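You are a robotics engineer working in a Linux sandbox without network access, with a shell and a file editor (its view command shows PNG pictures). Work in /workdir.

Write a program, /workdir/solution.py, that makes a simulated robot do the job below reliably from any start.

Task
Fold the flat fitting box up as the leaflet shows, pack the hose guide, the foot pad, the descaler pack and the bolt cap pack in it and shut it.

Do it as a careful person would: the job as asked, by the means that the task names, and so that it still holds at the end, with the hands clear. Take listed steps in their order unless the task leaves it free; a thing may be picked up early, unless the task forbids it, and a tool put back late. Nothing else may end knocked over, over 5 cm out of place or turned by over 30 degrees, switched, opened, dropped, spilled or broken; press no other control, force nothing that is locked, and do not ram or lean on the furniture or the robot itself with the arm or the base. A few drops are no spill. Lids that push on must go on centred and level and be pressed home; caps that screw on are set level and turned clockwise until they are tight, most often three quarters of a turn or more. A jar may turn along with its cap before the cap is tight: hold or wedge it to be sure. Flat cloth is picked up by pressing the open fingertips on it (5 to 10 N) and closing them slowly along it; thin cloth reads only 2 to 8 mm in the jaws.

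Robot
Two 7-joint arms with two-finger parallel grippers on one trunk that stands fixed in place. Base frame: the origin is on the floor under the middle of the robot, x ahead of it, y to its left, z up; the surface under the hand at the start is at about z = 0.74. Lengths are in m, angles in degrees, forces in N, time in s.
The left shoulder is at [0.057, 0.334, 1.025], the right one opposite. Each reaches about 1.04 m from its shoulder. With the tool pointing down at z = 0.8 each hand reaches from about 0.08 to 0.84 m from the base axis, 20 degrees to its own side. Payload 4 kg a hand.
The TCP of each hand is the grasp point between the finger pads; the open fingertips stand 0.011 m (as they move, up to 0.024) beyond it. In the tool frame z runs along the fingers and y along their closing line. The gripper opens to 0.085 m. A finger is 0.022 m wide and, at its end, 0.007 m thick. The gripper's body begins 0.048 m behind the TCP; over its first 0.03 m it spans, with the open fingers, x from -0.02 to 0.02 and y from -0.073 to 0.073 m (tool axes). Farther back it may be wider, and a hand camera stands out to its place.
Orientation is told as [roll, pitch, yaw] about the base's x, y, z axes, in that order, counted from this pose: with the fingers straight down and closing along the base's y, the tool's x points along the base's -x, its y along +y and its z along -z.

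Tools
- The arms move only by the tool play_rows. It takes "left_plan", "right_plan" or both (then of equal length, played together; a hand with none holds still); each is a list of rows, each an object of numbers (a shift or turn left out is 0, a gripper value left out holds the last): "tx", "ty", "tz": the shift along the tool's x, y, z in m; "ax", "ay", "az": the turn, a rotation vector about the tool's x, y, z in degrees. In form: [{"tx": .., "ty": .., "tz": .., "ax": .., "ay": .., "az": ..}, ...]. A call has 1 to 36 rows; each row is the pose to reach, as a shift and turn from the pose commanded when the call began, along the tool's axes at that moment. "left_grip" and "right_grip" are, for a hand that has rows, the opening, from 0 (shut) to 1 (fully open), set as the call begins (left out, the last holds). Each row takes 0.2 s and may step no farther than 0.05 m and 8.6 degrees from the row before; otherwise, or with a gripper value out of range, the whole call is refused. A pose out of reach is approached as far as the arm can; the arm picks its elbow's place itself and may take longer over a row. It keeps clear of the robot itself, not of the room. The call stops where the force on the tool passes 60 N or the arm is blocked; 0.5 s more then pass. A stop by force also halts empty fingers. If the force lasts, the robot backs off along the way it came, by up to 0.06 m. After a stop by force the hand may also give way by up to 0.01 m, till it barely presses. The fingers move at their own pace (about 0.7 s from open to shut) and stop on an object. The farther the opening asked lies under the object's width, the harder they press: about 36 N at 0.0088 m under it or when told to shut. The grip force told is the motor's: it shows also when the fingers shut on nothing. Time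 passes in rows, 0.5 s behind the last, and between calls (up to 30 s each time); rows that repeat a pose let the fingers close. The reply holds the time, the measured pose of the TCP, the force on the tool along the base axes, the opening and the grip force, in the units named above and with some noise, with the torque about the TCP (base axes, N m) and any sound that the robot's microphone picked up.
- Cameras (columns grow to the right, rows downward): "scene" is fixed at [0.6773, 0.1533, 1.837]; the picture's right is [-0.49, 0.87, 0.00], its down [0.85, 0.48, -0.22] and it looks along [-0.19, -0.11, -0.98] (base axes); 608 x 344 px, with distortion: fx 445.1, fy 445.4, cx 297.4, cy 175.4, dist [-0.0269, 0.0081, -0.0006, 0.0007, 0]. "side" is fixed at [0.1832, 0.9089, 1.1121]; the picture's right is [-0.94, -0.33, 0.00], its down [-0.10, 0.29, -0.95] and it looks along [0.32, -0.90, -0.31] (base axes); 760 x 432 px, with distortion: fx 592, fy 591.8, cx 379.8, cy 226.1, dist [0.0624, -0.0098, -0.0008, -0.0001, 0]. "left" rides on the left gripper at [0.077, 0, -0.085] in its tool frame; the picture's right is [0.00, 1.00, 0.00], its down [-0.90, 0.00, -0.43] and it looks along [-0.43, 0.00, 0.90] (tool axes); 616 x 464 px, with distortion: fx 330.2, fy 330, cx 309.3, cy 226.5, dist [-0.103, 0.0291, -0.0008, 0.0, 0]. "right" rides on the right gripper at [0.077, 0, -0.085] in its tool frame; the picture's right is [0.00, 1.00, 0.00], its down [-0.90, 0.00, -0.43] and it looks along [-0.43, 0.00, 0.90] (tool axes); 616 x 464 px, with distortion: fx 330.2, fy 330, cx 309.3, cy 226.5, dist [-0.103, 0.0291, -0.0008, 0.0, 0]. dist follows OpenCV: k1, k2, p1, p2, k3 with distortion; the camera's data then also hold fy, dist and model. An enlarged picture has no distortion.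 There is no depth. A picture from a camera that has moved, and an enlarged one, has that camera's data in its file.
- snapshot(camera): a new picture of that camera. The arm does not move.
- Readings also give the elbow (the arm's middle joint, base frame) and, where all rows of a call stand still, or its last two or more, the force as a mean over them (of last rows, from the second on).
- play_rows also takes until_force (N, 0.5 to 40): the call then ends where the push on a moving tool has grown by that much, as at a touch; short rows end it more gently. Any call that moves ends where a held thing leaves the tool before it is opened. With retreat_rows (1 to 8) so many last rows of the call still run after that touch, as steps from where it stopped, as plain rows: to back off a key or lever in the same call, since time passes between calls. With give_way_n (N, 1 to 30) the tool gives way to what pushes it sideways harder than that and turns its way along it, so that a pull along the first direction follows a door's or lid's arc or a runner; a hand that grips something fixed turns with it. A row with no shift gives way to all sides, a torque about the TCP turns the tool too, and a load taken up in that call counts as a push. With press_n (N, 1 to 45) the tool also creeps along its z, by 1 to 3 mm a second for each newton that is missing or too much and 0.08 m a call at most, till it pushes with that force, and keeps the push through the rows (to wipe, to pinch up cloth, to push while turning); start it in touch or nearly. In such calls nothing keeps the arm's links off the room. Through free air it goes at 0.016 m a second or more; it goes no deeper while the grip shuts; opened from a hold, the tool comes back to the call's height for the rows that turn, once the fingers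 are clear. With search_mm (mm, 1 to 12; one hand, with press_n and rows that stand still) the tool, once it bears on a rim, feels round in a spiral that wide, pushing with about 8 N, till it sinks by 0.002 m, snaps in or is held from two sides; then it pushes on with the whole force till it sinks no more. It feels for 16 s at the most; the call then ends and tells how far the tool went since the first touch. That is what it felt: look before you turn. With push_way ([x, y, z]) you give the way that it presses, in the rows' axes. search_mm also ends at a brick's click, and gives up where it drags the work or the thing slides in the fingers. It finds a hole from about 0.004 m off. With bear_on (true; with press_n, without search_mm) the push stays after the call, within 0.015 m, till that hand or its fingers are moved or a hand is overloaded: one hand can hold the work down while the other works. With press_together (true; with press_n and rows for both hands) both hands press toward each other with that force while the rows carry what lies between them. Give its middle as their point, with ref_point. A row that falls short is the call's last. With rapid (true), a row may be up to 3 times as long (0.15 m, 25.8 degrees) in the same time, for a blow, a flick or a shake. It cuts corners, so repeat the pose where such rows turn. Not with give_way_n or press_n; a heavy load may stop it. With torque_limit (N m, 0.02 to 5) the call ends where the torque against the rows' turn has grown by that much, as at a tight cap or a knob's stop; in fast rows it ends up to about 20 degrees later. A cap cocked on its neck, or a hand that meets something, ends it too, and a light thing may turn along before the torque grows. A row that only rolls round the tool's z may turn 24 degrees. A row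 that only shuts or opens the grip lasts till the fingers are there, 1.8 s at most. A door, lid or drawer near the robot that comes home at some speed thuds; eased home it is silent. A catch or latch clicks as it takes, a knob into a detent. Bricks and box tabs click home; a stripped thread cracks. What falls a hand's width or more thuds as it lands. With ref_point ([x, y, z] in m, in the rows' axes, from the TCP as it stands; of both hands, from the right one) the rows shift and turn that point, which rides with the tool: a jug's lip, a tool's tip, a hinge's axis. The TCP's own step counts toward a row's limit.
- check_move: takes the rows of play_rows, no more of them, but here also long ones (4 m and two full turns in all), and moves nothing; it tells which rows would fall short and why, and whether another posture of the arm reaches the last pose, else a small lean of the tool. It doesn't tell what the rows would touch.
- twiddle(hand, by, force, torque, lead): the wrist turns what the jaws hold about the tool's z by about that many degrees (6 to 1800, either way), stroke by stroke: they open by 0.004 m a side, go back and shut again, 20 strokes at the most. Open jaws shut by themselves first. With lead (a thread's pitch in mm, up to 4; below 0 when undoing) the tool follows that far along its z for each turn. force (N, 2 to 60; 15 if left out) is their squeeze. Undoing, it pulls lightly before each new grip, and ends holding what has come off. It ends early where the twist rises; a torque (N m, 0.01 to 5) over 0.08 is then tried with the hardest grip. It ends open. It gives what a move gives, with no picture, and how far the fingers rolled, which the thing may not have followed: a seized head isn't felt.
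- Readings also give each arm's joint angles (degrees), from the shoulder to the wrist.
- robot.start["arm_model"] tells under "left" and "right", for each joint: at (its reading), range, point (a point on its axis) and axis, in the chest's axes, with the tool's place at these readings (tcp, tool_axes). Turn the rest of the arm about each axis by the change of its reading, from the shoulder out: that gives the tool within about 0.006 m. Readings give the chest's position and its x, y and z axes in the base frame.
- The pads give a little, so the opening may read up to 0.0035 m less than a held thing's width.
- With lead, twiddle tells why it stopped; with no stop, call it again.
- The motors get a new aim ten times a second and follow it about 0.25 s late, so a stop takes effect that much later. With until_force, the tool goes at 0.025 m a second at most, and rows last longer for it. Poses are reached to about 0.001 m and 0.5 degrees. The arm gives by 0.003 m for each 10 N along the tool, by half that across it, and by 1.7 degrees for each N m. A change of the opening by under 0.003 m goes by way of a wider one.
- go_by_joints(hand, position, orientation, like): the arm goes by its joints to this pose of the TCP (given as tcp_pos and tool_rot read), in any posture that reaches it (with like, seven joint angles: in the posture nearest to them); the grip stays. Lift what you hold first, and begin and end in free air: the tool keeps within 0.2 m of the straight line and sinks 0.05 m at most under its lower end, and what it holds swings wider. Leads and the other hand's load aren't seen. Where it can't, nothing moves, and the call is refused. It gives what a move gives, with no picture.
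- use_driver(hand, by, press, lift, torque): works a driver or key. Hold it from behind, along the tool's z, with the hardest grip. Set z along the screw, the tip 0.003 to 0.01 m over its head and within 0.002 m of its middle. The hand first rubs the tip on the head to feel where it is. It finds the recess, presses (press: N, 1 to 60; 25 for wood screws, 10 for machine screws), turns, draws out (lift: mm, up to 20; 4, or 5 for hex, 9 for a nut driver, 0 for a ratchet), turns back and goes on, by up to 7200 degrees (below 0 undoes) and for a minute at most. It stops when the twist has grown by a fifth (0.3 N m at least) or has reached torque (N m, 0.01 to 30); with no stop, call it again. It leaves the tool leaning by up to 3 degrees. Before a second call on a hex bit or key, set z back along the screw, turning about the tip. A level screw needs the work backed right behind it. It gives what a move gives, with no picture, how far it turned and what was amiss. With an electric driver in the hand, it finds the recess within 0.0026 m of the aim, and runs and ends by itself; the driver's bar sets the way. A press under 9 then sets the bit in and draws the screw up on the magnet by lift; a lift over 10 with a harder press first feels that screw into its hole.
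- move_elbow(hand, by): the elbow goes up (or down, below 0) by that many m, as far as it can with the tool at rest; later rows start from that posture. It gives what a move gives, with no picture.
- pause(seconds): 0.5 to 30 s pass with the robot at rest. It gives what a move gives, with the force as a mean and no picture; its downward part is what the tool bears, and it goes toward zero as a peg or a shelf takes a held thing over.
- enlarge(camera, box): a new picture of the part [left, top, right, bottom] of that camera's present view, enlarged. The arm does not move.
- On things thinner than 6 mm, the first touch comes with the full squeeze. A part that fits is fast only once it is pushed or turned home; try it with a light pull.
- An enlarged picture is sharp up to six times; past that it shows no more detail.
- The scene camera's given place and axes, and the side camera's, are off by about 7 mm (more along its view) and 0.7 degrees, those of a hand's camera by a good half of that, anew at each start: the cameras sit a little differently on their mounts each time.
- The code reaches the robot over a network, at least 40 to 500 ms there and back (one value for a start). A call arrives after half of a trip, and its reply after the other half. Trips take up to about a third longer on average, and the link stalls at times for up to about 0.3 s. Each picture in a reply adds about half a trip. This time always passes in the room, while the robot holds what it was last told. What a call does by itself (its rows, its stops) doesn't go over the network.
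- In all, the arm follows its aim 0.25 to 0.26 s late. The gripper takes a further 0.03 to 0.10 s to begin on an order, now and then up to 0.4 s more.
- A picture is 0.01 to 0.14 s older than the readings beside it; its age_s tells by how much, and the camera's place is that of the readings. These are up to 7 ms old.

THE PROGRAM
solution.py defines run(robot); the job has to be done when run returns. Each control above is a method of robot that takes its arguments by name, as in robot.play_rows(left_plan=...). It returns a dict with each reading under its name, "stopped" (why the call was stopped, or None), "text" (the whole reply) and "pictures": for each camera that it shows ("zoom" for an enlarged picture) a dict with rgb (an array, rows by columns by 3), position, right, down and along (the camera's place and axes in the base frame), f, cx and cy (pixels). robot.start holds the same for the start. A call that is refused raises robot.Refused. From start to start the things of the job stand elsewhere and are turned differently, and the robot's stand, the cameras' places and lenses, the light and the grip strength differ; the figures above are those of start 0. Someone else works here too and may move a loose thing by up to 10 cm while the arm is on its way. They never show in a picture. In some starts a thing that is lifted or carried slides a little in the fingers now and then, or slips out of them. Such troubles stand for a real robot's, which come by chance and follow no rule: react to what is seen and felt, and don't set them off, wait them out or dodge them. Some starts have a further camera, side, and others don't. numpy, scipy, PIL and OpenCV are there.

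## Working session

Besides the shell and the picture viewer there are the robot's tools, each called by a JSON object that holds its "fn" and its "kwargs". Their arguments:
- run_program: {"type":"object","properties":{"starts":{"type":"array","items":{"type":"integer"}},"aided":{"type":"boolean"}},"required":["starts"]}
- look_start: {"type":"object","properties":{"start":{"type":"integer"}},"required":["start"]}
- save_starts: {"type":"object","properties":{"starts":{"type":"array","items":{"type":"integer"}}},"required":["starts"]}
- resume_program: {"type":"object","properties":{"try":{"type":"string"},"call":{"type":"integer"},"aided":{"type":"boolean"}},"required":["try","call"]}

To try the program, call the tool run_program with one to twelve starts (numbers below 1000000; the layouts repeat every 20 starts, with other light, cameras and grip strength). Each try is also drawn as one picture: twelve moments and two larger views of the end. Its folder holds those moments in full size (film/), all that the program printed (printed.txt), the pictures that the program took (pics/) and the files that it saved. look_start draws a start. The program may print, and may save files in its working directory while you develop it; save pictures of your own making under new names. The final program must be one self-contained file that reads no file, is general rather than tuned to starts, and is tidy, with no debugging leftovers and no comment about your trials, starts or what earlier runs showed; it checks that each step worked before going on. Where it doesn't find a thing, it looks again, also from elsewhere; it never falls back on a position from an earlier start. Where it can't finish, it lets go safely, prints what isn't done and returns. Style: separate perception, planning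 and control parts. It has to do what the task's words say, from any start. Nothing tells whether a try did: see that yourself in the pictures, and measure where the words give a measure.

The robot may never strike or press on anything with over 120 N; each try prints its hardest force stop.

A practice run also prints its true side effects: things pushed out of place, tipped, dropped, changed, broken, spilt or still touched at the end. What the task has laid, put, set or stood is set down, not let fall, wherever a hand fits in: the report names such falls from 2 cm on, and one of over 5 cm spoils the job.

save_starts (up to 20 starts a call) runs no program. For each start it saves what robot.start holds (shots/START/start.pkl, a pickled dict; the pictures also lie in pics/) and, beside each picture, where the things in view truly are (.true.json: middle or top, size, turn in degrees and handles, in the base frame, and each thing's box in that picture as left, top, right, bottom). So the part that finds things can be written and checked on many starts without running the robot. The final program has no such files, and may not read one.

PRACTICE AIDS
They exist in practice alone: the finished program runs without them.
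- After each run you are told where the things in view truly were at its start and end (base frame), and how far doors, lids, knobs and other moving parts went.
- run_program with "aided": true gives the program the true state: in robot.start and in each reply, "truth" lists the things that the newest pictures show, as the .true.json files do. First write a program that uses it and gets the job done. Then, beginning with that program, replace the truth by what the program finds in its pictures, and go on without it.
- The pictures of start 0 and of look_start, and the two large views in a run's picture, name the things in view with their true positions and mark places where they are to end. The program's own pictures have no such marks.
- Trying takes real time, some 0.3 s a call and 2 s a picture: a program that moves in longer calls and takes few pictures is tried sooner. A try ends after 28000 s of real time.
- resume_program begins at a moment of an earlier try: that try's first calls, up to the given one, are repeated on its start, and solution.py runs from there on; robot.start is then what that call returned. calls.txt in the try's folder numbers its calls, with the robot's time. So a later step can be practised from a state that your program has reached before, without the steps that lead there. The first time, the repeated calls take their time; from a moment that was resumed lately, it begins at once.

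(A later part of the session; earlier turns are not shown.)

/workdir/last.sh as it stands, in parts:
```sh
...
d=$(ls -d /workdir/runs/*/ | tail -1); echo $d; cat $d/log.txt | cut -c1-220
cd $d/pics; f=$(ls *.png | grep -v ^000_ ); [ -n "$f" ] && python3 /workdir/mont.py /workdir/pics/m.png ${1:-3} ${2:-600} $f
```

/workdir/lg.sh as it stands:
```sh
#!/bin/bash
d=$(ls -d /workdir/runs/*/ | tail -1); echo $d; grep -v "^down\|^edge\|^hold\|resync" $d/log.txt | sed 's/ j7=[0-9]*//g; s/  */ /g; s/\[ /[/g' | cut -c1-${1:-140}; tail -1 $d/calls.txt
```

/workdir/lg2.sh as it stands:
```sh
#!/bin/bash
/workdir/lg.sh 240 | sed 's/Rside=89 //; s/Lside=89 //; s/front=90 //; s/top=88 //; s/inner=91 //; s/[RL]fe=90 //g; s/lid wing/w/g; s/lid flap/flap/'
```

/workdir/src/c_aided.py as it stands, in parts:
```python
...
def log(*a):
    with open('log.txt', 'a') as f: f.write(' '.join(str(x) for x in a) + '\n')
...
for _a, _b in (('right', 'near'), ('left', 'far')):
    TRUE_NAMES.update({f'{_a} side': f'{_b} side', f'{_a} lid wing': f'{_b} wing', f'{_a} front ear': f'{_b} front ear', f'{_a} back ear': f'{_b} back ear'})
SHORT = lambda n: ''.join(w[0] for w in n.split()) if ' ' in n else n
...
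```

```bash
cd /workdir; ls -la --time-style=full-iso runs/040_start2/{start.pkl,log.txt} runs/040_start8/{start.pkl,log.txt} | cut -c30-; cat > lg3.sh <<'E'
#!/bin/bash
# lg3.sh run from_step to_step
sed -n "/^=== step $2 /,/^=== step $(($3+1)) /p" /workdir/runs/$1/log.txt | cut -c1-${4:-150}
E
chmod +x lg3.sh; ./lg3.sh 040_start2 0 5
```

```text
425 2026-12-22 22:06:33.995202658 +0000 runs/040_start2/log.txt
710 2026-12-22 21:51:54.982425281 +0000 runs/040_start2/start.pkl
312 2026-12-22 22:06:23.359435699 +0000 runs/040_start8/log.txt
636 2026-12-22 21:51:55.818425243 +0000 runs/040_start8/start.pkl
=== step 0 survey after call 0
3 7s survey:676 | l [-21. 92. 279.] F[0.8 -0.5 0.3] w85 | r [-20.5 -269.7 280.7] F[0.4 0.3 0. ] w85
  LOOK 0 survey : [592. 107.] -4 tilt 0 
7 13s survey:676 | l [1.6 129.2 260.9] F[0.2 0.1 -0.2] w85 | r [0.3 -268.8 240.1] F[0.1 -0.1 0. ] w85
  LOOK 1 survey : [592. 107.] -4 tilt 0 
11 16s survey:676 | l [-0.1 129.7 221.6] F[0. 0. 0.1] w85 | r [-0.2 -288.1 219.1] F[-0.4 0.1 0.2] w85
  LOOK 2 survey : [592. 107.] -4 tilt 0 
=== step 1 fold_sides after call 14
15 20s hold:691 | r [0.1 -46.8 124.8] F[-0.1 0.2 -0.1] w0 | l [91.7 48.6 124.1] F[0.3 -0.3 -0.2] w85
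  LOOK 3 hold : [592. 107.] -4 tilt 0 
19 22s hold:693 | r [-0.3 -45.9 13.1] F[0.2 -0.3 0.6] w0
20 25s hold:695 | r [1.2 -44.5 4. ] F[-12.4 -10.5 42.2] w0
21 26s hold:696 | r [1.2 -44.4 4.3] F[-0.8 0.6 43.2] w0
  LOOK 4 hold : [593. 108.] -4 tilt 0 
25 29s catch_edge:710 | l [146.6 35. 74.4] F[0.1 -0. 0. ] w85
26 30s catch_edge:711 | l [146.4 35.7 4. ] F[0.5 -0.5 0.3] w85
27 32s catch_edge:712 | l [147.3 35.3 -0.1] F[0.1 -0.4 3.1] w86
28 35s catch_edge:713 | l [139.5 37.8 2.5] F[13.7 -0. 0. ] w86
29 37s lift_edge:718 | l [106.6 37.3 49.5] F[5.6 0.7 4.5] w86
30 40s lift_edge:719 | l [149.7 35.6 79. ] F[-0.2 0. 0. ] w85
  LOOK 5 lift_edge far side: [592. 108.] -3 tilt 0 fs=30
34 42s crease:729 | l [151.2 35.7 65.4] F[0.6 -0.3 -0.3] w0
35 46s crease:731 | l [64.5 36. 40.9] F[2.9 0.9 2.6] w0
36 47s crease:737 | l [59.9 36. 36.9] F[4.7 0.2 3.8] w0
37 48s crease:737 | l [57. 36. 33.7] F[6.8 0.5 6.3] w0
38 49s crease:737 | l [54.9 36.1 30.7] F[5. 0.5 14.3] w0
39 50s crease:737 | l [52.8 36. 26.3] F[2.6 0. 21.8] w0
40 51s crease:737 | l [51.1 36.1 22.1] F[1. 1.1 20.1] w0
42 57s crease:739 | l [107.3 36.4 87.2] F[-1. 0.5 -0.5] w0
43 59s fold_edge:746 | l [64.9 35.8 126.1] F[-0.7 0.3 0.3] w0
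  LOOK 6 fold_edge far side: [592. 108.] -3 tilt 0 fs=94 ffe=-43 fbe=-43
47 61s let_go:701 | r [-1.5 -46.9 12. ] F[0.2 -0. -0.3] w0
48 62s let_go:703 | r [-3.2 -47.9 125.7] F[-0.4 -0.6 0.5] w0
49 66s hold:691 | l [0.8 45.6 125.3] F[0. -0.1 -0. ] w0 | r [-89.6 -47.9 123.8] F[-0. -0.2 0.1] w0
  LOOK 7 hold : [590. 106.] -3 tilt 0 
53 68s hold:693 | l [2. 44.2 13.4] F[-0.5 -0.6 -0.2] w0
54 70s hold:695 | l [2. 44.1 4.2] F[-13.1 5.6 42. ] w0
55 72s hold:696 | l [1.9 44.1 4.3] F[0.4 -1.1 41.6] w0
  LOOK 8 hold : [590. 106.] -3 tilt 0 
59 75s catch_edge:710 | r [-148.6 -37.9 74. ] F[0.2 -0.1 -0.3] w85
60 76s catch_edge:711 | r [-147.7 -32.5 4.7] F[-0.2 -0.7 0.2] w85
61 78s catch_edge:712 | r [-147.5 -32.7 0.6] F[0.4 -0.6 3. ] w85
62 81s catch_edge:713 | r [-141. -31.7 0.4] F[-12.6 -3.4 5.3] w85
63 83s lift_edge:718 | r [-104. -31.8 49.6] F[-6. -0.7 7.2] w85
64 86s lift_edge:719 | r [-148.9 -34.1 78.8] F[0. -0.1 0.1] w85
  LOOK 9 lift_edge near side: [591. 106.] -3 tilt 0 ns=34
68 88s crease:729 | r [-146.2 -34.5 68.7] F[-0.1 -0.1 0. ] w0
69 92s crease:731 | r [-61.9 -34. 37.6] F[-3.5 -0.9 1.8] w0
70 93s crease:737 | r [-57.9 -33.9 33.7] F[-6.7 -3.5 5.8] w0
71 94s crease:737 | r [-54.4 -33.8 29.9] F[-10.4 -5.6 10.4] w0
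72 95s crease:737 | r [-51.1 -33.6 24.3] F[-11.4 -5.4 15.3] w0
73 96s crease:737 | r [-49.1 -33.8 19.9] F[-9.8 -4.8 13.9] w0
75 102s crease:739 | r [-108.4 -33. 88.6] F[0.6 -0.3 -0.6] w0
76 104s fold_edge:746 | r [-66.7 -32.9 126.1] F[-0.3 0.2 0.4] w0
  LOOK 10 fold_edge near side: [592. 107.] -3 tilt 0 ns=94 nfe=-42 nbe=-42
=== step 2 fold_back_ears after call 79
80 107s fold_ear:768 | r [-131.2 -91.7 77.2] F[0.1 0.2 -0.5] w0
81 113s fold_ear:769 | r [-53.3 -48. 13. ] F[0.3 -0.2 0.5] w0
83 119s fold_ear:771 | r [-48.6 -93.4 117.8] F[-0.2 -0.4 0.5] w0
  LOOK 11 fold_ear near back ear: [591. 107.] -3 tilt 0 ns=88 nbe=84
87 122s fold_ear:768 | r [130.9 -95.1 78.8] F[0.2 0.2 -0.6] w0
88 127s fold_ear:769 | r [55.1 -47.5 13.9] F[-0.2 -0.6 0.5] w0
90 133s fold_ear:771 | r [48.5 -96.7 119.3] F[-0.5 -0.6 0.9] w0
  LOOK 12 fold_ear far back ear: [591. 107.] -3 tilt 0 fs=86 fbe=84
=== step 3 fold_front_ears after call 93
94 135s let_go:701 | l [0.9 45.3 15.7] F[-0. -0.1 0.2] w0
95 136s let_go:703 | l [1.4 45.7 125.7] F[0.3 -0.1 -1. ] w0
96 141s hold:691 | r [0.6 -34.1 123.2] F[-0. 0.3 0.2] w0 | l [59.5 130.3 124.2] F[-0.1 -0. 0.4] w0
  LOOK 13 hold : [590. 108.] -2 tilt 0 
100 144s hold:693 | r [-0.6 -32.9 12.9] F[-0.1 -0.3 0.2] w0
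101 146s hold:695 | r [1.2 -31.4 3.4] F[-10.8 -10.5 39.4] w0
102 148s hold:696 | r [1.4 -31.4 3.6] F[-1.6 -0.3 39.9] w0
  LOOK 14 hold : [591. 109.] -2 tilt 0 
106 151s fold_ear:768 | l [130.9 93.2 74.7] F[0.2 -0.1 -0.1] w0
107 156s fold_ear:769 | l [55.3 48.5 13.8] F[-0.3 0.2 0. ] w0
109 162s fold_ear:771 | l [52.2 97.8 117.2] F[-0.4 0. 0.9] w0
  LOOK 15 fold_ear far front ear: [591. 109.] -2 tilt 0 ffe=85
113 165s fold_ear:768 | l [-133.3 89.5 78. ] F[0.4 -0.1 -0.7] w0
114 170s fold_ear:769 | l [-57.4 46.2 14.3] F[0.5 0.6 -0.2] w0
116 176s fold_ear:771 | l [-49.2 94.8 116. ] F[-0.4 0.2 0.6] w0
  LOOK 16 fold_ear near front ear: [591. 109.] -2 tilt 0 nfe=88
=== step 4 raise_front after call 119
120 181s raise_front:789 | l [1.2 197.3 130. ] F[-0. 0.3 0.3] w85
121 182s catch_edge:710 | l [-1.6 195.6 66. ] F[0.3 -0.2 -0.5] w85 SHORT 6 0
122 184s catch_edge:711 | l [1.2 199.3 2.9] F[-0.6 0.1 0.2] w85
123 186s catch_edge:712 | l [1.7 199.1 0.6] F[0.3 -0.5 2.7] w85
124 189s catch_edge:713 | l [2. 191.5 0.5] F[0.3 12.6 3.1] w86
125 191s raise_front:792 | l [1.8 181.4 30.7] F[-0.6 12.8 4.8] w86
126 192s raise_front:792 | l [2. 169.8 43.5] F[-1.8 11.1 8.7] w86
127 195s raise_front:792 | l [-0.1 79.6 92.2] F[0. -0.2 0. ] w85
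128 197s raise_front:793 | l [1.1 210.4 69.5] F[-0. 0.4 -0.2] w85
  LOOK 17 raise_front : [592. 108.] -2 tilt 0 inner=18
=== step 5 roll_front after call 131
132 199s roll_front:799 | l [53. 201.9 98.4] F[0.2 0.4 0. ] w46
133 203s roll_front:800 | l [50.8 46.2 39.5] F[0.4 0.5 -0. ] w46
134 205s roll_front:802 | l [52.2 74.6 28.6] F[-0.1 -0.3 0. ] w35
135 206s roll_front:802 | l [52.1 75.7 25.3] F[0.1 0.1 0. ] w22
136 208s roll_front:802 | l [52.1 76.7 24. ] F[0. 0.3 -0. ] w12
137 209s roll_front:802 | l [52.4 78.1 23.7] F[2.6 -0.3 -0.1] w3
138 211s roll_front:804 | l [50.6 77.7 18.8] F[-17.2 3.8 35.5] w3
139 214s let_go:701 | r [1.1 -33.2 9. ] F[-0. 0. 0.] w0 SHORT 7 0
140 215s let_go:703 | r [1.1 -32.2 126. ] F[-0.2 0.2 -1.1] w0
141 217s roll_front:808 | r [-63.2 38.5 107.9] F[-0.7 0.6 -0.6] w0 SHORT 57 5
142 218s roll_front:811 | r [-63.5 38. 71.9] F[-0.1 -0.1 1. ] w0
143 220s roll_front:811 | r [-63.3 38. 35.7] F[-0.9 -0.2 -0.1] w0
144 222s roll_front:811 | r [-57.1 38.3 23.3] F[-1.6 -8.8 28.6] w0
145 224s roll_front:811 | r [-56.9 38.8 23.2] F[-5.1 -13.5 45.3] w0
146 225s let_go:701 | r [-57. 38.9 29.7] F[0. 0.2 0.3] w0
147 227s let_go:703 | r [-55.8 36.8 114.9] F[0.1 0.1 0.7] w0 SHORT 10 0
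148 228s roll_front:813 | l [56.9 76.4 18.2] F[-1.3 0.3 5. ] w3
149 231s roll_front:815 | l [56.2 76.3 19.6] F[-0.2 0. -0. ] w30
150 233s roll_front:816 | l [57.5 76.2 116.6] F[0.1 0.1 0.1] w30 | r [-79.7 -120.2 115.9] F[-0.3 -0.6 -0.1] w0 SHORT 9 1
  LOOK 18 roll_front : [597. 107.] -3 tilt 0 inner=16 fs=92 ns=91
=== step 6 fold_wings_and_flap after call 153
```

```bash
cd /workdir; ./lg3.sh 040_start8 4 5 | grep -v catch_edge; for s in 2 8; do echo "#### $s"; grep "LOOK\|SHORT\|LIMIT\|>>\|TROUB\|REFUS" runs/040_start$s/log.txt | cut -c1-170 | sed -n "$([ $s = 2 ] && echo 24 || echo 1),\$p"; done
```

```text
=== step 4 raise_front after call 117
118 174s raise_front:789 | l [1.7 197.3 125. ] F[0.6 0.2 0.5] w85
123 183s raise_front:792 | l [1.4 180.7 31.4] F[-0.2 13. 4.7] w86
124 185s raise_front:792 | l [1.5 169.7 43.2] F[-3.3 12.4 11.1] w86
125 187s raise_front:792 | l [0.1 82.2 92.1] F[0.1 -0.3 -0.2] w85
126 190s raise_front:793 | l [1. 208.9 71.4] F[-0.2 0.7 -0. ] w85
  LOOK 17 raise_front : [488. -51.] 5 tilt 0 inner=17
=== step 5 roll_front after call 129
130 191s roll_front:799 | l [51.3 199.8 99.1] F[-0.1 0.4 0.3] w46
131 195s roll_front:800 | l [51.8 49.5 38.9] F[-0. -0.1 -0.1] w46
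132 197s roll_front:802 | l [51.8 75.5 26.6] F[0.1 -0.2 0.2] w34
133 198s roll_front:802 | l [51.8 76.4 23.7] F[0.1 0.2 0.1] w22
134 200s roll_front:802 | l [51.9 77.1 23.2] F[0.1 0.2 0.1] w12
135 201s roll_front:802 | l [52.1 77.5 23.3] F[0.7 -2.7 -0.2] w3
136 203s roll_front:804 | l [50.1 77.4 18.1] F[-14.3 5.7 35.4] w3
137 205s let_go:701 | r [0.3 -34.2 20.7] F[-0.1 -0. 0.7] w0
138 207s let_go:703 | r [1.5 -34.2 124.6] F[-0.3 0.3 -0.1] w0
139 209s roll_front:808 | r [-50.7 75.1 67.9] F[0.7 -0.3 -0.7] w0
140 211s roll_front:811 | r [-49.7 75.3 48.8] F[0.6 -1.8 7. ] w0
141 213s roll_front:811 | r [-49.6 75.7 48.7] F[-2.7 -3.3 24.6] w0
142 214s roll_front:811 | r [-49.2 76.3 48.4] F[-5.5 -6.3 34.8] w0
143 216s roll_front:811 | r [-48.9 76.8 48.3] F[-6.7 -8.9 45. ] w0
144 218s let_go:701 | r [-47.5 77.2 64.2] F[-0.1 0.3 0.6] w0
145 219s let_go:703 | r [-47. 76.9 125.4] F[-1.2 -0.7 0.4] w0
146 220s roll_front:813 | l [55.2 76.3 17.4] F[-0.3 -0.5 2.3] w3
147 223s roll_front:815 | l [54.1 75.9 16.4] F[0. 0.1 0.1] w30
148 225s roll_front:816 | l [54.2 75.8 117.4] F[0.1 -0.1 0.5] w30 | r [-79. -120.4 124.9] F[0. -0.3 0.1] w0
  LOOK 18 roll_front : [493. -51.] 4 tilt 0 fs=92 ffe=91 ns=91 nfe=74
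=== step 6 fold_wings_and_flap after call 151
#### 2
  LOOK 18 roll_front : [597. 107.] -3 tilt 0 inner=16 fs=92 ns=91
  LOOK 19 hold : [597. 107.] -3 tilt 0 
  LOOK 20 hold : [599. 106.] -3 tilt 0 
  LOOK 21 lift_edge far wing: [600. 106.] -3 tilt 0 fw=27
  LOOK 22 fold_edge far wing: [601. 106.] -3 tilt 0 fw=89
  LOOK 23 lift_edge near wing: [601. 106.] -3 tilt 0 nw=34
  LOOK 24 fold_edge near wing: [601. 106.] -3 tilt 0 nw=89
  LOOK 25 lift_edge flap: [601. 107.] -3 tilt 0 flap=37
  LOOK 26 fold_edge flap: [600. 108.] -3 tilt 0 flap=60
221 333s let_go:701 | l [2.6 -169.9 9.6] F[0.1 -0.2 0.1] w0 SHORT 7 0
  LOOK 27 hold : [600. 108.] -3 tilt 0 
  LOOK 28 hold : [600. 108.] -3 tilt 0 
  LOOK 29 raise_lid : [598. 108.] -2 tilt 1 
  LOOK 30 pack hose guide: [598. 108.] -2 tilt 1 lid=11
  LOOK 31 pack hose guide: [598. 108.] -2 tilt 1 
     >> stopped in row 1 (left hand): the force on the tool changed by as much as was asked; the commanded pose now lies on the row's line, as far along as the tool got
  LOOK 32 pack hose guide: [598. 108.] -2 tilt 0 fs=90
  LOOK 33 pack foot pad: [598. 108.] -2 tilt 0 
  LOOK 34 pack foot pad: [598. 108.] -2 tilt 0 
     >> stopped in row 1 (left hand): the force on the tool changed by as much as was asked; the commanded pose now lies on the row's line, as far along as the tool got
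  LOOK 35 pack foot pad: [598. 107.] -2 tilt 0 
  LOOK 36 pack descaler pack: [598. 107.] -2 tilt 0 
  LOOK 37 pack descaler pack: [598. 107.] -2 tilt 0 
     >> stopped in row 1 (right hand): the force on the tool changed by as much as was asked; the commanded pose now lies on the row's line, as far along as the tool got
  LOOK 38 pack descaler pack: [598. 107.] -2 tilt 0 ns=88
  LOOK 39 pack bolt cap pack: [598. 107.] -2 tilt 0 
  LOOK 40 pack bolt cap pack: [598. 107.] -2 tilt 0 
     >> stopped in row 1 (right hand): the force on the tool changed by as much as was asked; the commanded pose now lies on the row's line, as far along as the tool got
318 455s pack:884 | r [-36.5 42.2 137.1] F[-0.3 -0.1 0.5] w45 SHORT 9 0
  LOOK 41 pack bolt cap pack: [598. 107.] -2 tilt 0 
322 460s pack:886 | r [-162.6 -376.6 149.8] F[0.2 -0.1 0.5] w45 SHORT 7 0
  LOOK 42 hold : [598. 107.] -2 tilt 0 
  LOOK 43 hold : [599. 108.] -3 tilt 0 fs=92
  LOOK 44 shut_lid : [599. 108.] -3 tilt 0 
  LOOK 45 shut_lid : [599. 108.] -3 tilt 0 
  LOOK 46 shut_lid : [598. 109.] -2 tilt 0 lid=14 flap=67
#### 8
  LOOK 0 survey : [489. -52.] 3 tilt 0 
  LOOK 1 survey : [489. -52.] 3 tilt 0 
  LOOK 2 survey : [489. -52.] 3 tilt 0 
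  LOOK 3 hold : [489. -52.] 3 tilt 0 
  LOOK 4 hold : [489. -52.] 3 tilt 0 
  LOOK 5 lift_edge far side: [487. -52.] 4 tilt 0 fs=31
  LOOK 6 fold_edge far side: [488. -52.] 4 tilt 0 fs=94 ffe=-43 fbe=-43
  LOOK 7 hold : [487. -53.] 4 tilt 0 
  LOOK 8 hold : [487. -53.] 4 tilt 0 
  LOOK 9 lift_edge near side: [488. -53.] 4 tilt 0 ns=32
  LOOK 10 fold_edge near side: [489. -52.] 4 tilt 0 ns=93 nfe=-41 nbe=-41
  LOOK 11 fold_ear near back ear: [489. -52.] 4 tilt 0 ns=88 nbe=85
  LOOK 12 fold_ear far back ear: [489. -52.] 4 tilt 0 fs=86 fbe=85
  LOOK 13 hold : [487. -50.] 5 tilt 0 
  LOOK 14 hold : [487. -50.] 5 tilt 0 
  LOOK 15 fold_ear far front ear: [488. -50.] 5 tilt 0 ffe=85
  LOOK 16 fold_ear near front ear: [488. -50.] 5 tilt 0 nfe=86
  LOOK 17 raise_front : [488. -51.] 5 tilt 0 inner=17
  LOOK 18 roll_front : [493. -51.] 4 tilt 0 fs=92 ffe=91 ns=91 nfe=74
  LOOK 19 hold : [493. -51.] 4 tilt 0 
  LOOK 20 hold : [495. -54.] 4 tilt 0 
  LOOK 21 lift_edge far wing: [495. -54.] 4 tilt 0 fw=31
  LOOK 22 fold_edge far wing: [496. -54.] 4 tilt 0 fw=89
  LOOK 23 lift_edge near wing: [497. -54.] 4 tilt 0 nw=33
  LOOK 24 fold_edge near wing: [497. -53.] 4 tilt 0 nw=90
  LOOK 25 lift_edge flap: [497. -52.] 4 tilt 0 flap=36
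  LOOK 26 fold_edge flap: [497. -52.] 4 tilt 0 flap=58
219 322s let_go:701 | l [-1.5 -167.9 6.6] F[-0.1 -0.4 0.3] w0 SHORT 10 0
  LOOK 27 hold : [497. -51.] 4 tilt 0 ffe=85
  LOOK 28 hold : [497. -52.] 4 tilt 1 
  LOOK 29 raise_lid : [496. -50.] 5 tilt 1 
  LOOK 30 pack hose guide: [496. -50.] 5 tilt 1 lid=12
  LOOK 31 pack hose guide: [496. -50.] 5 tilt 1 
     >> stopped in row 1 (left hand): the force on the tool changed by as much as was asked; the commanded pose now lies on the row's line, as far along as the tool got
  LOOK 32 pack hose guide: [496. -50.] 5 tilt 0 
  LOOK 33 pack foot pad: [496. -50.] 5 tilt 0 
  LOOK 34 pack foot pad: [496. -50.] 5 tilt 0 
     >> stopped in row 1 (left hand): the force on the tool changed by as much as was asked; the commanded pose now lies on the row's line, as far along as the tool got
  LOOK 35 pack foot pad: [496. -50.] 5 tilt 0 
  LOOK 36 pack descaler pack: [496. -50.] 5 tilt 0 
  LOOK 37 pack descaler pack: [496. -50.] 5 tilt 0 
     >> stopped in row 1 (right hand): the force on the tool changed by as much as was asked; the commanded pose now lies on the row's line, as far along as the tool got
  LOOK 38 pack descaler pack: [496. -50.] 5 tilt 0 
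  LOOK 39 pack bolt cap pack: [496. -50.] 5 tilt 0 
  LOOK 40 pack bolt cap pack: [496. -50.] 5 tilt 0 
     >> stopped in row 1 (right hand): the force on the tool changed by as much as was asked; the commanded pose now lies on the row's line, as far along as the tool got
  LOOK 41 pack bolt cap pack: [496. -50.] 5 tilt 0 
321 448s pack:886 | r [-160.2 -369.8 149.9] F[-0.2 -0.4 -0.8] w45 LIMIT [-43.4 14.6 -29.7 117.6 9. 50.4 173.6]
  LOOK 42 hold : [496. -50.] 5 tilt 0 
  LOOK 43 hold : [496. -50.] 5 tilt 0 
  LOOK 44 shut_lid : [496. -48.] 4 tilt 0 
  LOOK 45 shut_lid : [496. -48.] 4 tilt 0 
  LOOK 46 shut_lid : [496. -47.] 5 tilt 0 flap=66
```

```bash
cd /workdir; cat > lk.py <<'E'
import sys,pickle,cv2,numpy as np
run=sys.argv[1];rows=[]
for n in sys.argv[2:]:
    d=pickle.load(open(f'runs/{run}/looks/{int(n):03d}.pkl','rb'));ims=[]
    for c,p in d['pics'].items():
        im=cv2.imdecode(p['png'],1)[:,:,::-1].copy();im=cv2.resize(im,(int(im.shape[1]*400/im.shape[0]),400),interpolation=cv2.INTER_AREA)
        cv2.putText(im,f"{n} {d['tag']} {c}",(4,14),0,0.5,(0,255,255));ims.append(im)
    rows.append(np.hstack(ims))
W=max(r.shape[1] for r in rows)
cv2.imwrite('pics/m.png',np.vstack([np.pad(r,((0,0),(0,W-r.shape[1]),(0,0))) for r in rows]))
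E
python3 lk.py 040_start2 4 6 12 17
```

```text
(no output)
```

View /workdir/pics/m.png

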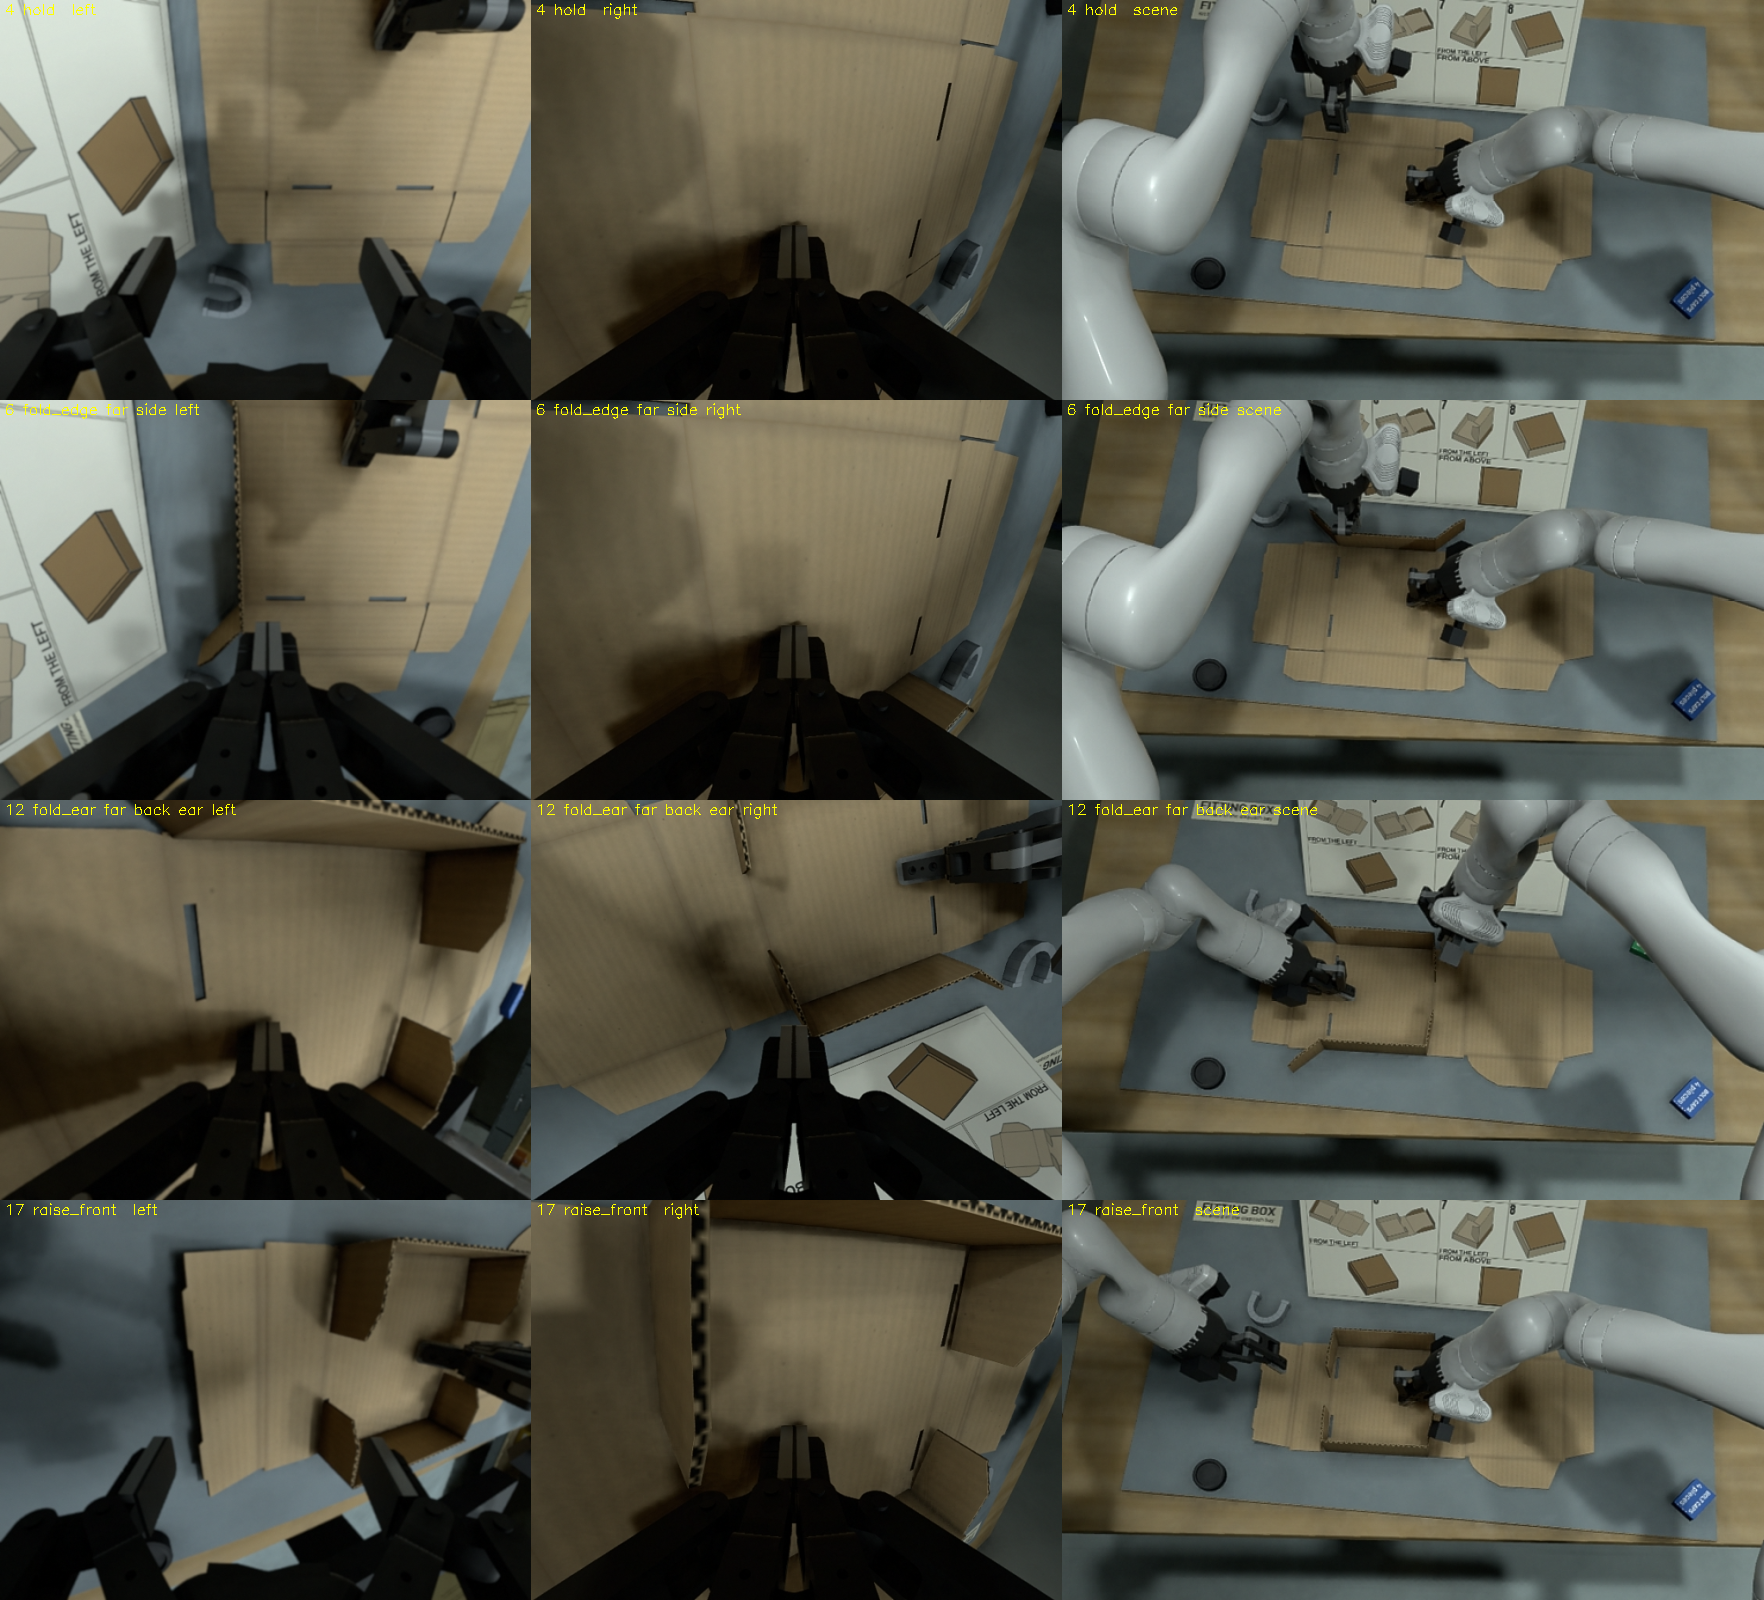

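```bash
cd /workdir; sed 's/ j7=[0-9]*//g; s/  */ /g; s/Rside=89 //; s/Lside=89 //; s/front=90 //; s/top=88 //; s/inner=91 //; s/[RL]fe=90 //g; s/lid wing/w/g' runs/037_start0/log.txt | cut -c1-150; ./lg3.sh 040_start2 7 7;  ./lg3.sh 040_start8 7 7 | tail -8; ./lg3.sh 040_start2 8 8 | head -36
```

```text
 >> 4.25 times; it has an f, cx and cy of its own
 start lid flap=57 Rbe=85 Lbe=85 Rw=89 Lw=90 box [0. 0. 1.] 0.0 0
 resync left [-6. 4.4 -3.8]
 resync left [-2. 0.4 -0. ]
 resync right [ 2. -0.1 0.8]
hold t=328.0 | l [70.5 72.5 57.1] F[-4.1 1.5 22.8] w0 | r [ 4.9 -373.9 91.2] F[-0. -0.1 -0.4] w0
eased t=329.6 | l [70.5 72.4 57.2] F[-1.7 2. 22.2] w0 | r [ 5. -373.9 91.1] F[ 0.3 -0.1 0.3] w0
hook t=332.0 | l [69.6 72.4 57.2] F[-1.1 3.1 21.2] w0 | r [ 0.6 -303.6 14.7] F[ 0.9 -0.8 0.3] w0
 hook lid=1 lid flap=67 Lbe=85 Rw=89 Lw=90 box [0. 0. 1.] 0.0 0
A160 t=333.9 | l [69.7 72.4 57.2] F[-1.4 3. 21.4] w0 | r [ 0.5 -282. 85.2] F[-0. -1.6 0.3] w0
 A160 lid=10 lid flap=70 Lbe=85 Rw=89 Lw=90 box [0. 0. 1.] 0.0 0
A130 t=336.1 | l [69.7 72.4 57.2] F[-1.5 2.2 20.8] w0 | r [ 0.8 -212.2 171. ] F[-1.4 -1.7 0. ] w0
 A130 lid=18 lid flap=69 Lbe=85 Rw=89 Lw=90 box [0. 0. 1.] 0.0 0
A100 t=338.2 | l [69.7 72.3 57.2] F[-0.7 2.3 20.9] w0 | r [ -0.4 -109.1 214.3] F[0.5 0.3 1.7] w0
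 A100 lid=18 lid flap=65 Lbe=88 Rw=89 Lw=90 box [-1. 0.1 1. ] 0.0 0
A78 t=339.9 | l [69.8 72.3 57.2] F[-0.5 2.1 20.8] w0 | r [ -1.5 -28.3 209.6] F[-0.2 0.1 2.2] w0
 A78 lid=19 lid flap=67 Lbe=89 Rw=89 Lw=90 box [-1. 0.1 1. ] 0.0 0
free t=345.4 | l [69.9 72.2 57.2] F[-0.9 2.2 20.5] w0 | r [ 0.3 -251.4 176.6] F[-0.1 -0.5 0.4] w0
 free lid=6 lid flap=58 Lbe=85 Rw=89 Lw=90 box [0. 0. 1.] 0.0 0
 end lid=6 lid flap=58 Lbe=85 Rw=89 Lw=90 box [0. 0. 1.] 0.0 0
=== step 7 raise_lid after call 220
221 333s let_go:701 | l [2.6 -169.9 9.6] F[0.1 -0.2 0.1] w0 SHORT 7 0
222 334s let_go:703 | l [-0.1 -167.8 123.5] F[0.2 0. -0.7] w0
223 337s hold:691 | l [49.8 72.4 126.2] F[0.1 0.4 0.1] w0 | r [-1.4 -347.7 125.4] F[0. -0.2 0.1] w0
  LOOK 27 hold : [600. 108.] -3 tilt 0 
227 339s hold:693 | l [49.8 71.9 67. ] F[0.1 -0.4 0. ] w0
228 341s hold:695 | l [51.1 72.9 52.2] F[-9. 4.5 29.1] w0
229 343s hold:696 | l [51.1 73.4 52. ] F[1. 1.1 28.8] w0
  LOOK 28 hold : [600. 108.] -3 tilt 0 
233 345s raise_lid:837 | r [-1.6 -313.8 10.8] F[-0. 0.2 -0.3] w0
234 350s raise_lid:838 | r [-0.5 -29.9 210.8] F[0.6 0.5 0.1] w0
236 357s raise_lid:840 | r [-0.5 -377. 168.1] F[-0.2 -0.7 0.3] w0
237 358s let_go:701 | l [49.6 71.2 58.9] F[-0.3 -0.4 0.3] w0
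238 359s let_go:703 | l [48.9 69.9 125.7] F[-0.2 0.1 0.2] w0
  LOOK 29 raise_lid : [598. 108.] -2 tilt 1 
=== step 8 pack_all after call 241
  LOOK 28 hold : [497. -52.] 4 tilt 1 
231 334s raise_lid:837 | r [-0.7 -312. 10.7] F[-0. -0.3 -0.6] w0
232 339s raise_lid:838 | r [-2. -30.3 209.2] F[0.8 -0.3 -0.3] w0
234 345s raise_lid:840 | r [1.1 -380.2 171. ] F[0.1 -0.8 -0.1] w0
235 347s let_go:701 | l [52.1 73.7 65.1] F[-0.1 -0. 0.5] w0
236 348s let_go:703 | l [51.9 74.1 127.9] F[-0.9 -0.3 -0.5] w0
  LOOK 29 raise_lid : [496. -50.] 5 tilt 1 
=== step 8 pack_all after call 239
=== step 8 pack_all after call 241
242 363s pack_all:889 | l [2. 220.6 126.4] F[-0.9 -0. -0.4] w0
243 366s pack:870 | l [140.3 196.8 131.6] F[0.1 0.1 0. ] w85
  LOOK 30 pack hose guide: [598. 108.] -2 tilt 1 lid=11
247 367s pack:873 | l [140.9 197.6 24.4] F[-0.5 -0.4 0.4] w85
248 369s pack:874 | l [141.2 197.4 5.7] F[-0.3 -0.5 -0.4] w85
249 371s pack:875 | l [141.2 197.4 5.6] F[-0. -0.1 -0. ] w62
250 372s pack:876 | l [140.6 198.1 46. ] F[0.9 -0.4 0.2] w62
251 376s pack:878 | l [27.1 25.6 88.3] F[0. -0.7 -0.1] w62
  LOOK 31 pack hose guide: [598. 108.] -2 tilt 1 
255 378s pack:881 | l [27.3 23.9 20. ] F[0.5 -0.3 -0.1] w62
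     >> stopped in row 1 (left hand): the force on the tool changed by as much as was asked; the commanded pose now lies on the row's line, as far alo
256 379s pack:882 | l [28.3 24.3 10.1] F[-0.2 -0. -0.9] w62
257 381s pack:883 | l [28.3 24.2 10. ] F[0.2 -0.1 0.1] w69
258 383s pack:884 | l [27.3 24.3 132.8] F[0.1 0.1 0.6] w69
  LOOK 32 pack hose guide: [598. 108.] -2 tilt 0 fs=90
262 385s pack:886 | l [-1.2 220.3 124.5] F[0.1 -0.6 -0.1] w69
263 387s pack:870 | l [-143.5 248.7 129.1] F[-0.5 -0.2 -0.2] w71
  LOOK 33 pack foot pad: [598. 108.] -2 tilt 0 
267 388s pack:873 | l [-146. 249.7 25.9] F[0.5 -1.1 -0.7] w71
268 390s pack:874 | l [-146.3 249.2 4.1] F[0.2 0.1 -0.2] w71
269 392s pack:875 | l [-145.7 249.1 5.4] F[-0.3 0.2 2. ] w48
270 393s pack:876 | l [-145.7 249.7 43.6] F[-1. 0.3 -0.6] w48
271 396s pack:878 | l [34. -37.1 88.9] F[0.1 -0.4 0. ] w48
  LOOK 34 pack foot pad: [598. 108.] -2 tilt 0 
275 399s pack:881 | l [31.5 -32. 15.7] F[-0.3 0.1 0.2] w48
     >> stopped in row 1 (left hand): the force on the tool changed by as much as was asked; the commanded pose now lies on the row's line, as far alo
276 400s pack:882 | l [30.6 -33.9 8.8] F[0.4 -0.1 0.1] w48
277 402s pack:883 | l [30.6 -32.8 9.7] F[-0. -0.1 -0.1] w54
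278 404s pack:884 | l [31. -34.6 134.6] F[0.2 0. 0.2] w54
  LOOK 35 pack foot pad: [598. 107.] -2 tilt 0 
282 406s pack:886 | l [1.9 218.8 125.1] F[-0.8 0.1 -1. ] w54
283 408s pack:870 | r [102. -433. 130.7] F[0.4 -0.2 -0. ] w66
  LOOK 36 pack descaler pack: [598. 107.] -2 tilt 0 
287 410s pack:873 | r [98.6 -430.2 23.7] F[0.1 -1. 0. ] w66
288 412s pack:874 | r [99. -429.2 6.1] F[1.1 0.1 0.2] w66
```

```bash
cd /workdir; python3 lk.py 040_start2 28 29 44; ls runs/040_start2/film; ./lg3.sh 040_start2 9 9
```

```text
00_0s.png
01_26s.png
02_56s.png
03_81s.png
04_107s.png
05_144s.png
06_174s.png
07_218s.png
08_271s.png
09_337s.png
10_422s.png
11_498s.png
=== step 9 shut_lid after call 322
323 463s hold:691 | l [50.9 73.5 122.4] F[0.3 0. -0.2] w0 | r [-34.7 -385.8 189.2] F[0.2 0.1 0.2] w45
  LOOK 42 hold : [598. 107.] -2 tilt 0 
327 465s hold:693 | l [48.2 74.2 66.6] F[0.4 -0.4 0. ] w0
328 467s hold:695 | l [49.1 74.2 52.3] F[-9.2 4.1 31. ] w0
329 469s hold:696 | l [49.2 74.5 52.1] F[0.2 0.3 28.5] w0
  LOOK 43 hold : [599. 108.] -3 tilt 0 fs=92
333 472s shut_lid:848 | r [-35.7 -272.8 34.9] F[0.2 -5. 1.7] w0
334 476s shut_lid:849 | r [-37. -74.7 109.9] F[-0.2 -0.2 0.8] w0
335 479s shut_lid:850 | r [-37. 19.7 157.5] F[-0.3 -0.1 -1. ] w0
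  LOOK 44 shut_lid : [599. 108.] -3 tilt 0 
339 483s shut_lid:852 | r [-36. 74.5 64.1] F[-0.4 1.1 -0.4] w0
340 484s shut_lid:853 | r [-36.3 88.1 68. ] F[0.2 -0.3 -0.6] w0
341 486s shut_lid:854 | r [-34.9 44.7 124.1] F[0.1 -0.2 0.3] w0
  LOOK 45 shut_lid : [599. 108.] -3 tilt 0 
345 488s shut_lid:856 | r [-34. 46.3 75.5] F[0.2 0.6 -0.7] w0
346 491s shut_lid:857 | l [46. 123.3 120.2] F[-0.2 -0.2 0.4] w0
347 492s shut_lid:859 | r [-32.4 45.9 62.9] F[0.2 0.3 -0.2] w0
348 493s shut_lid:860 | r [-36.2 44.5 124.4] F[0.4 0.1 -0.7] w0
349 498s shut_lid:861 | l [1.6 200.4 157.8] F[-0.1 0. 0.1] w0 | r [-1.6 -199.5 159.7] F[0. -0.3 -0. ] w0
  LOOK 46 shut_lid : [598. 109.] -2 tilt 0 lid=14 flap=67
```

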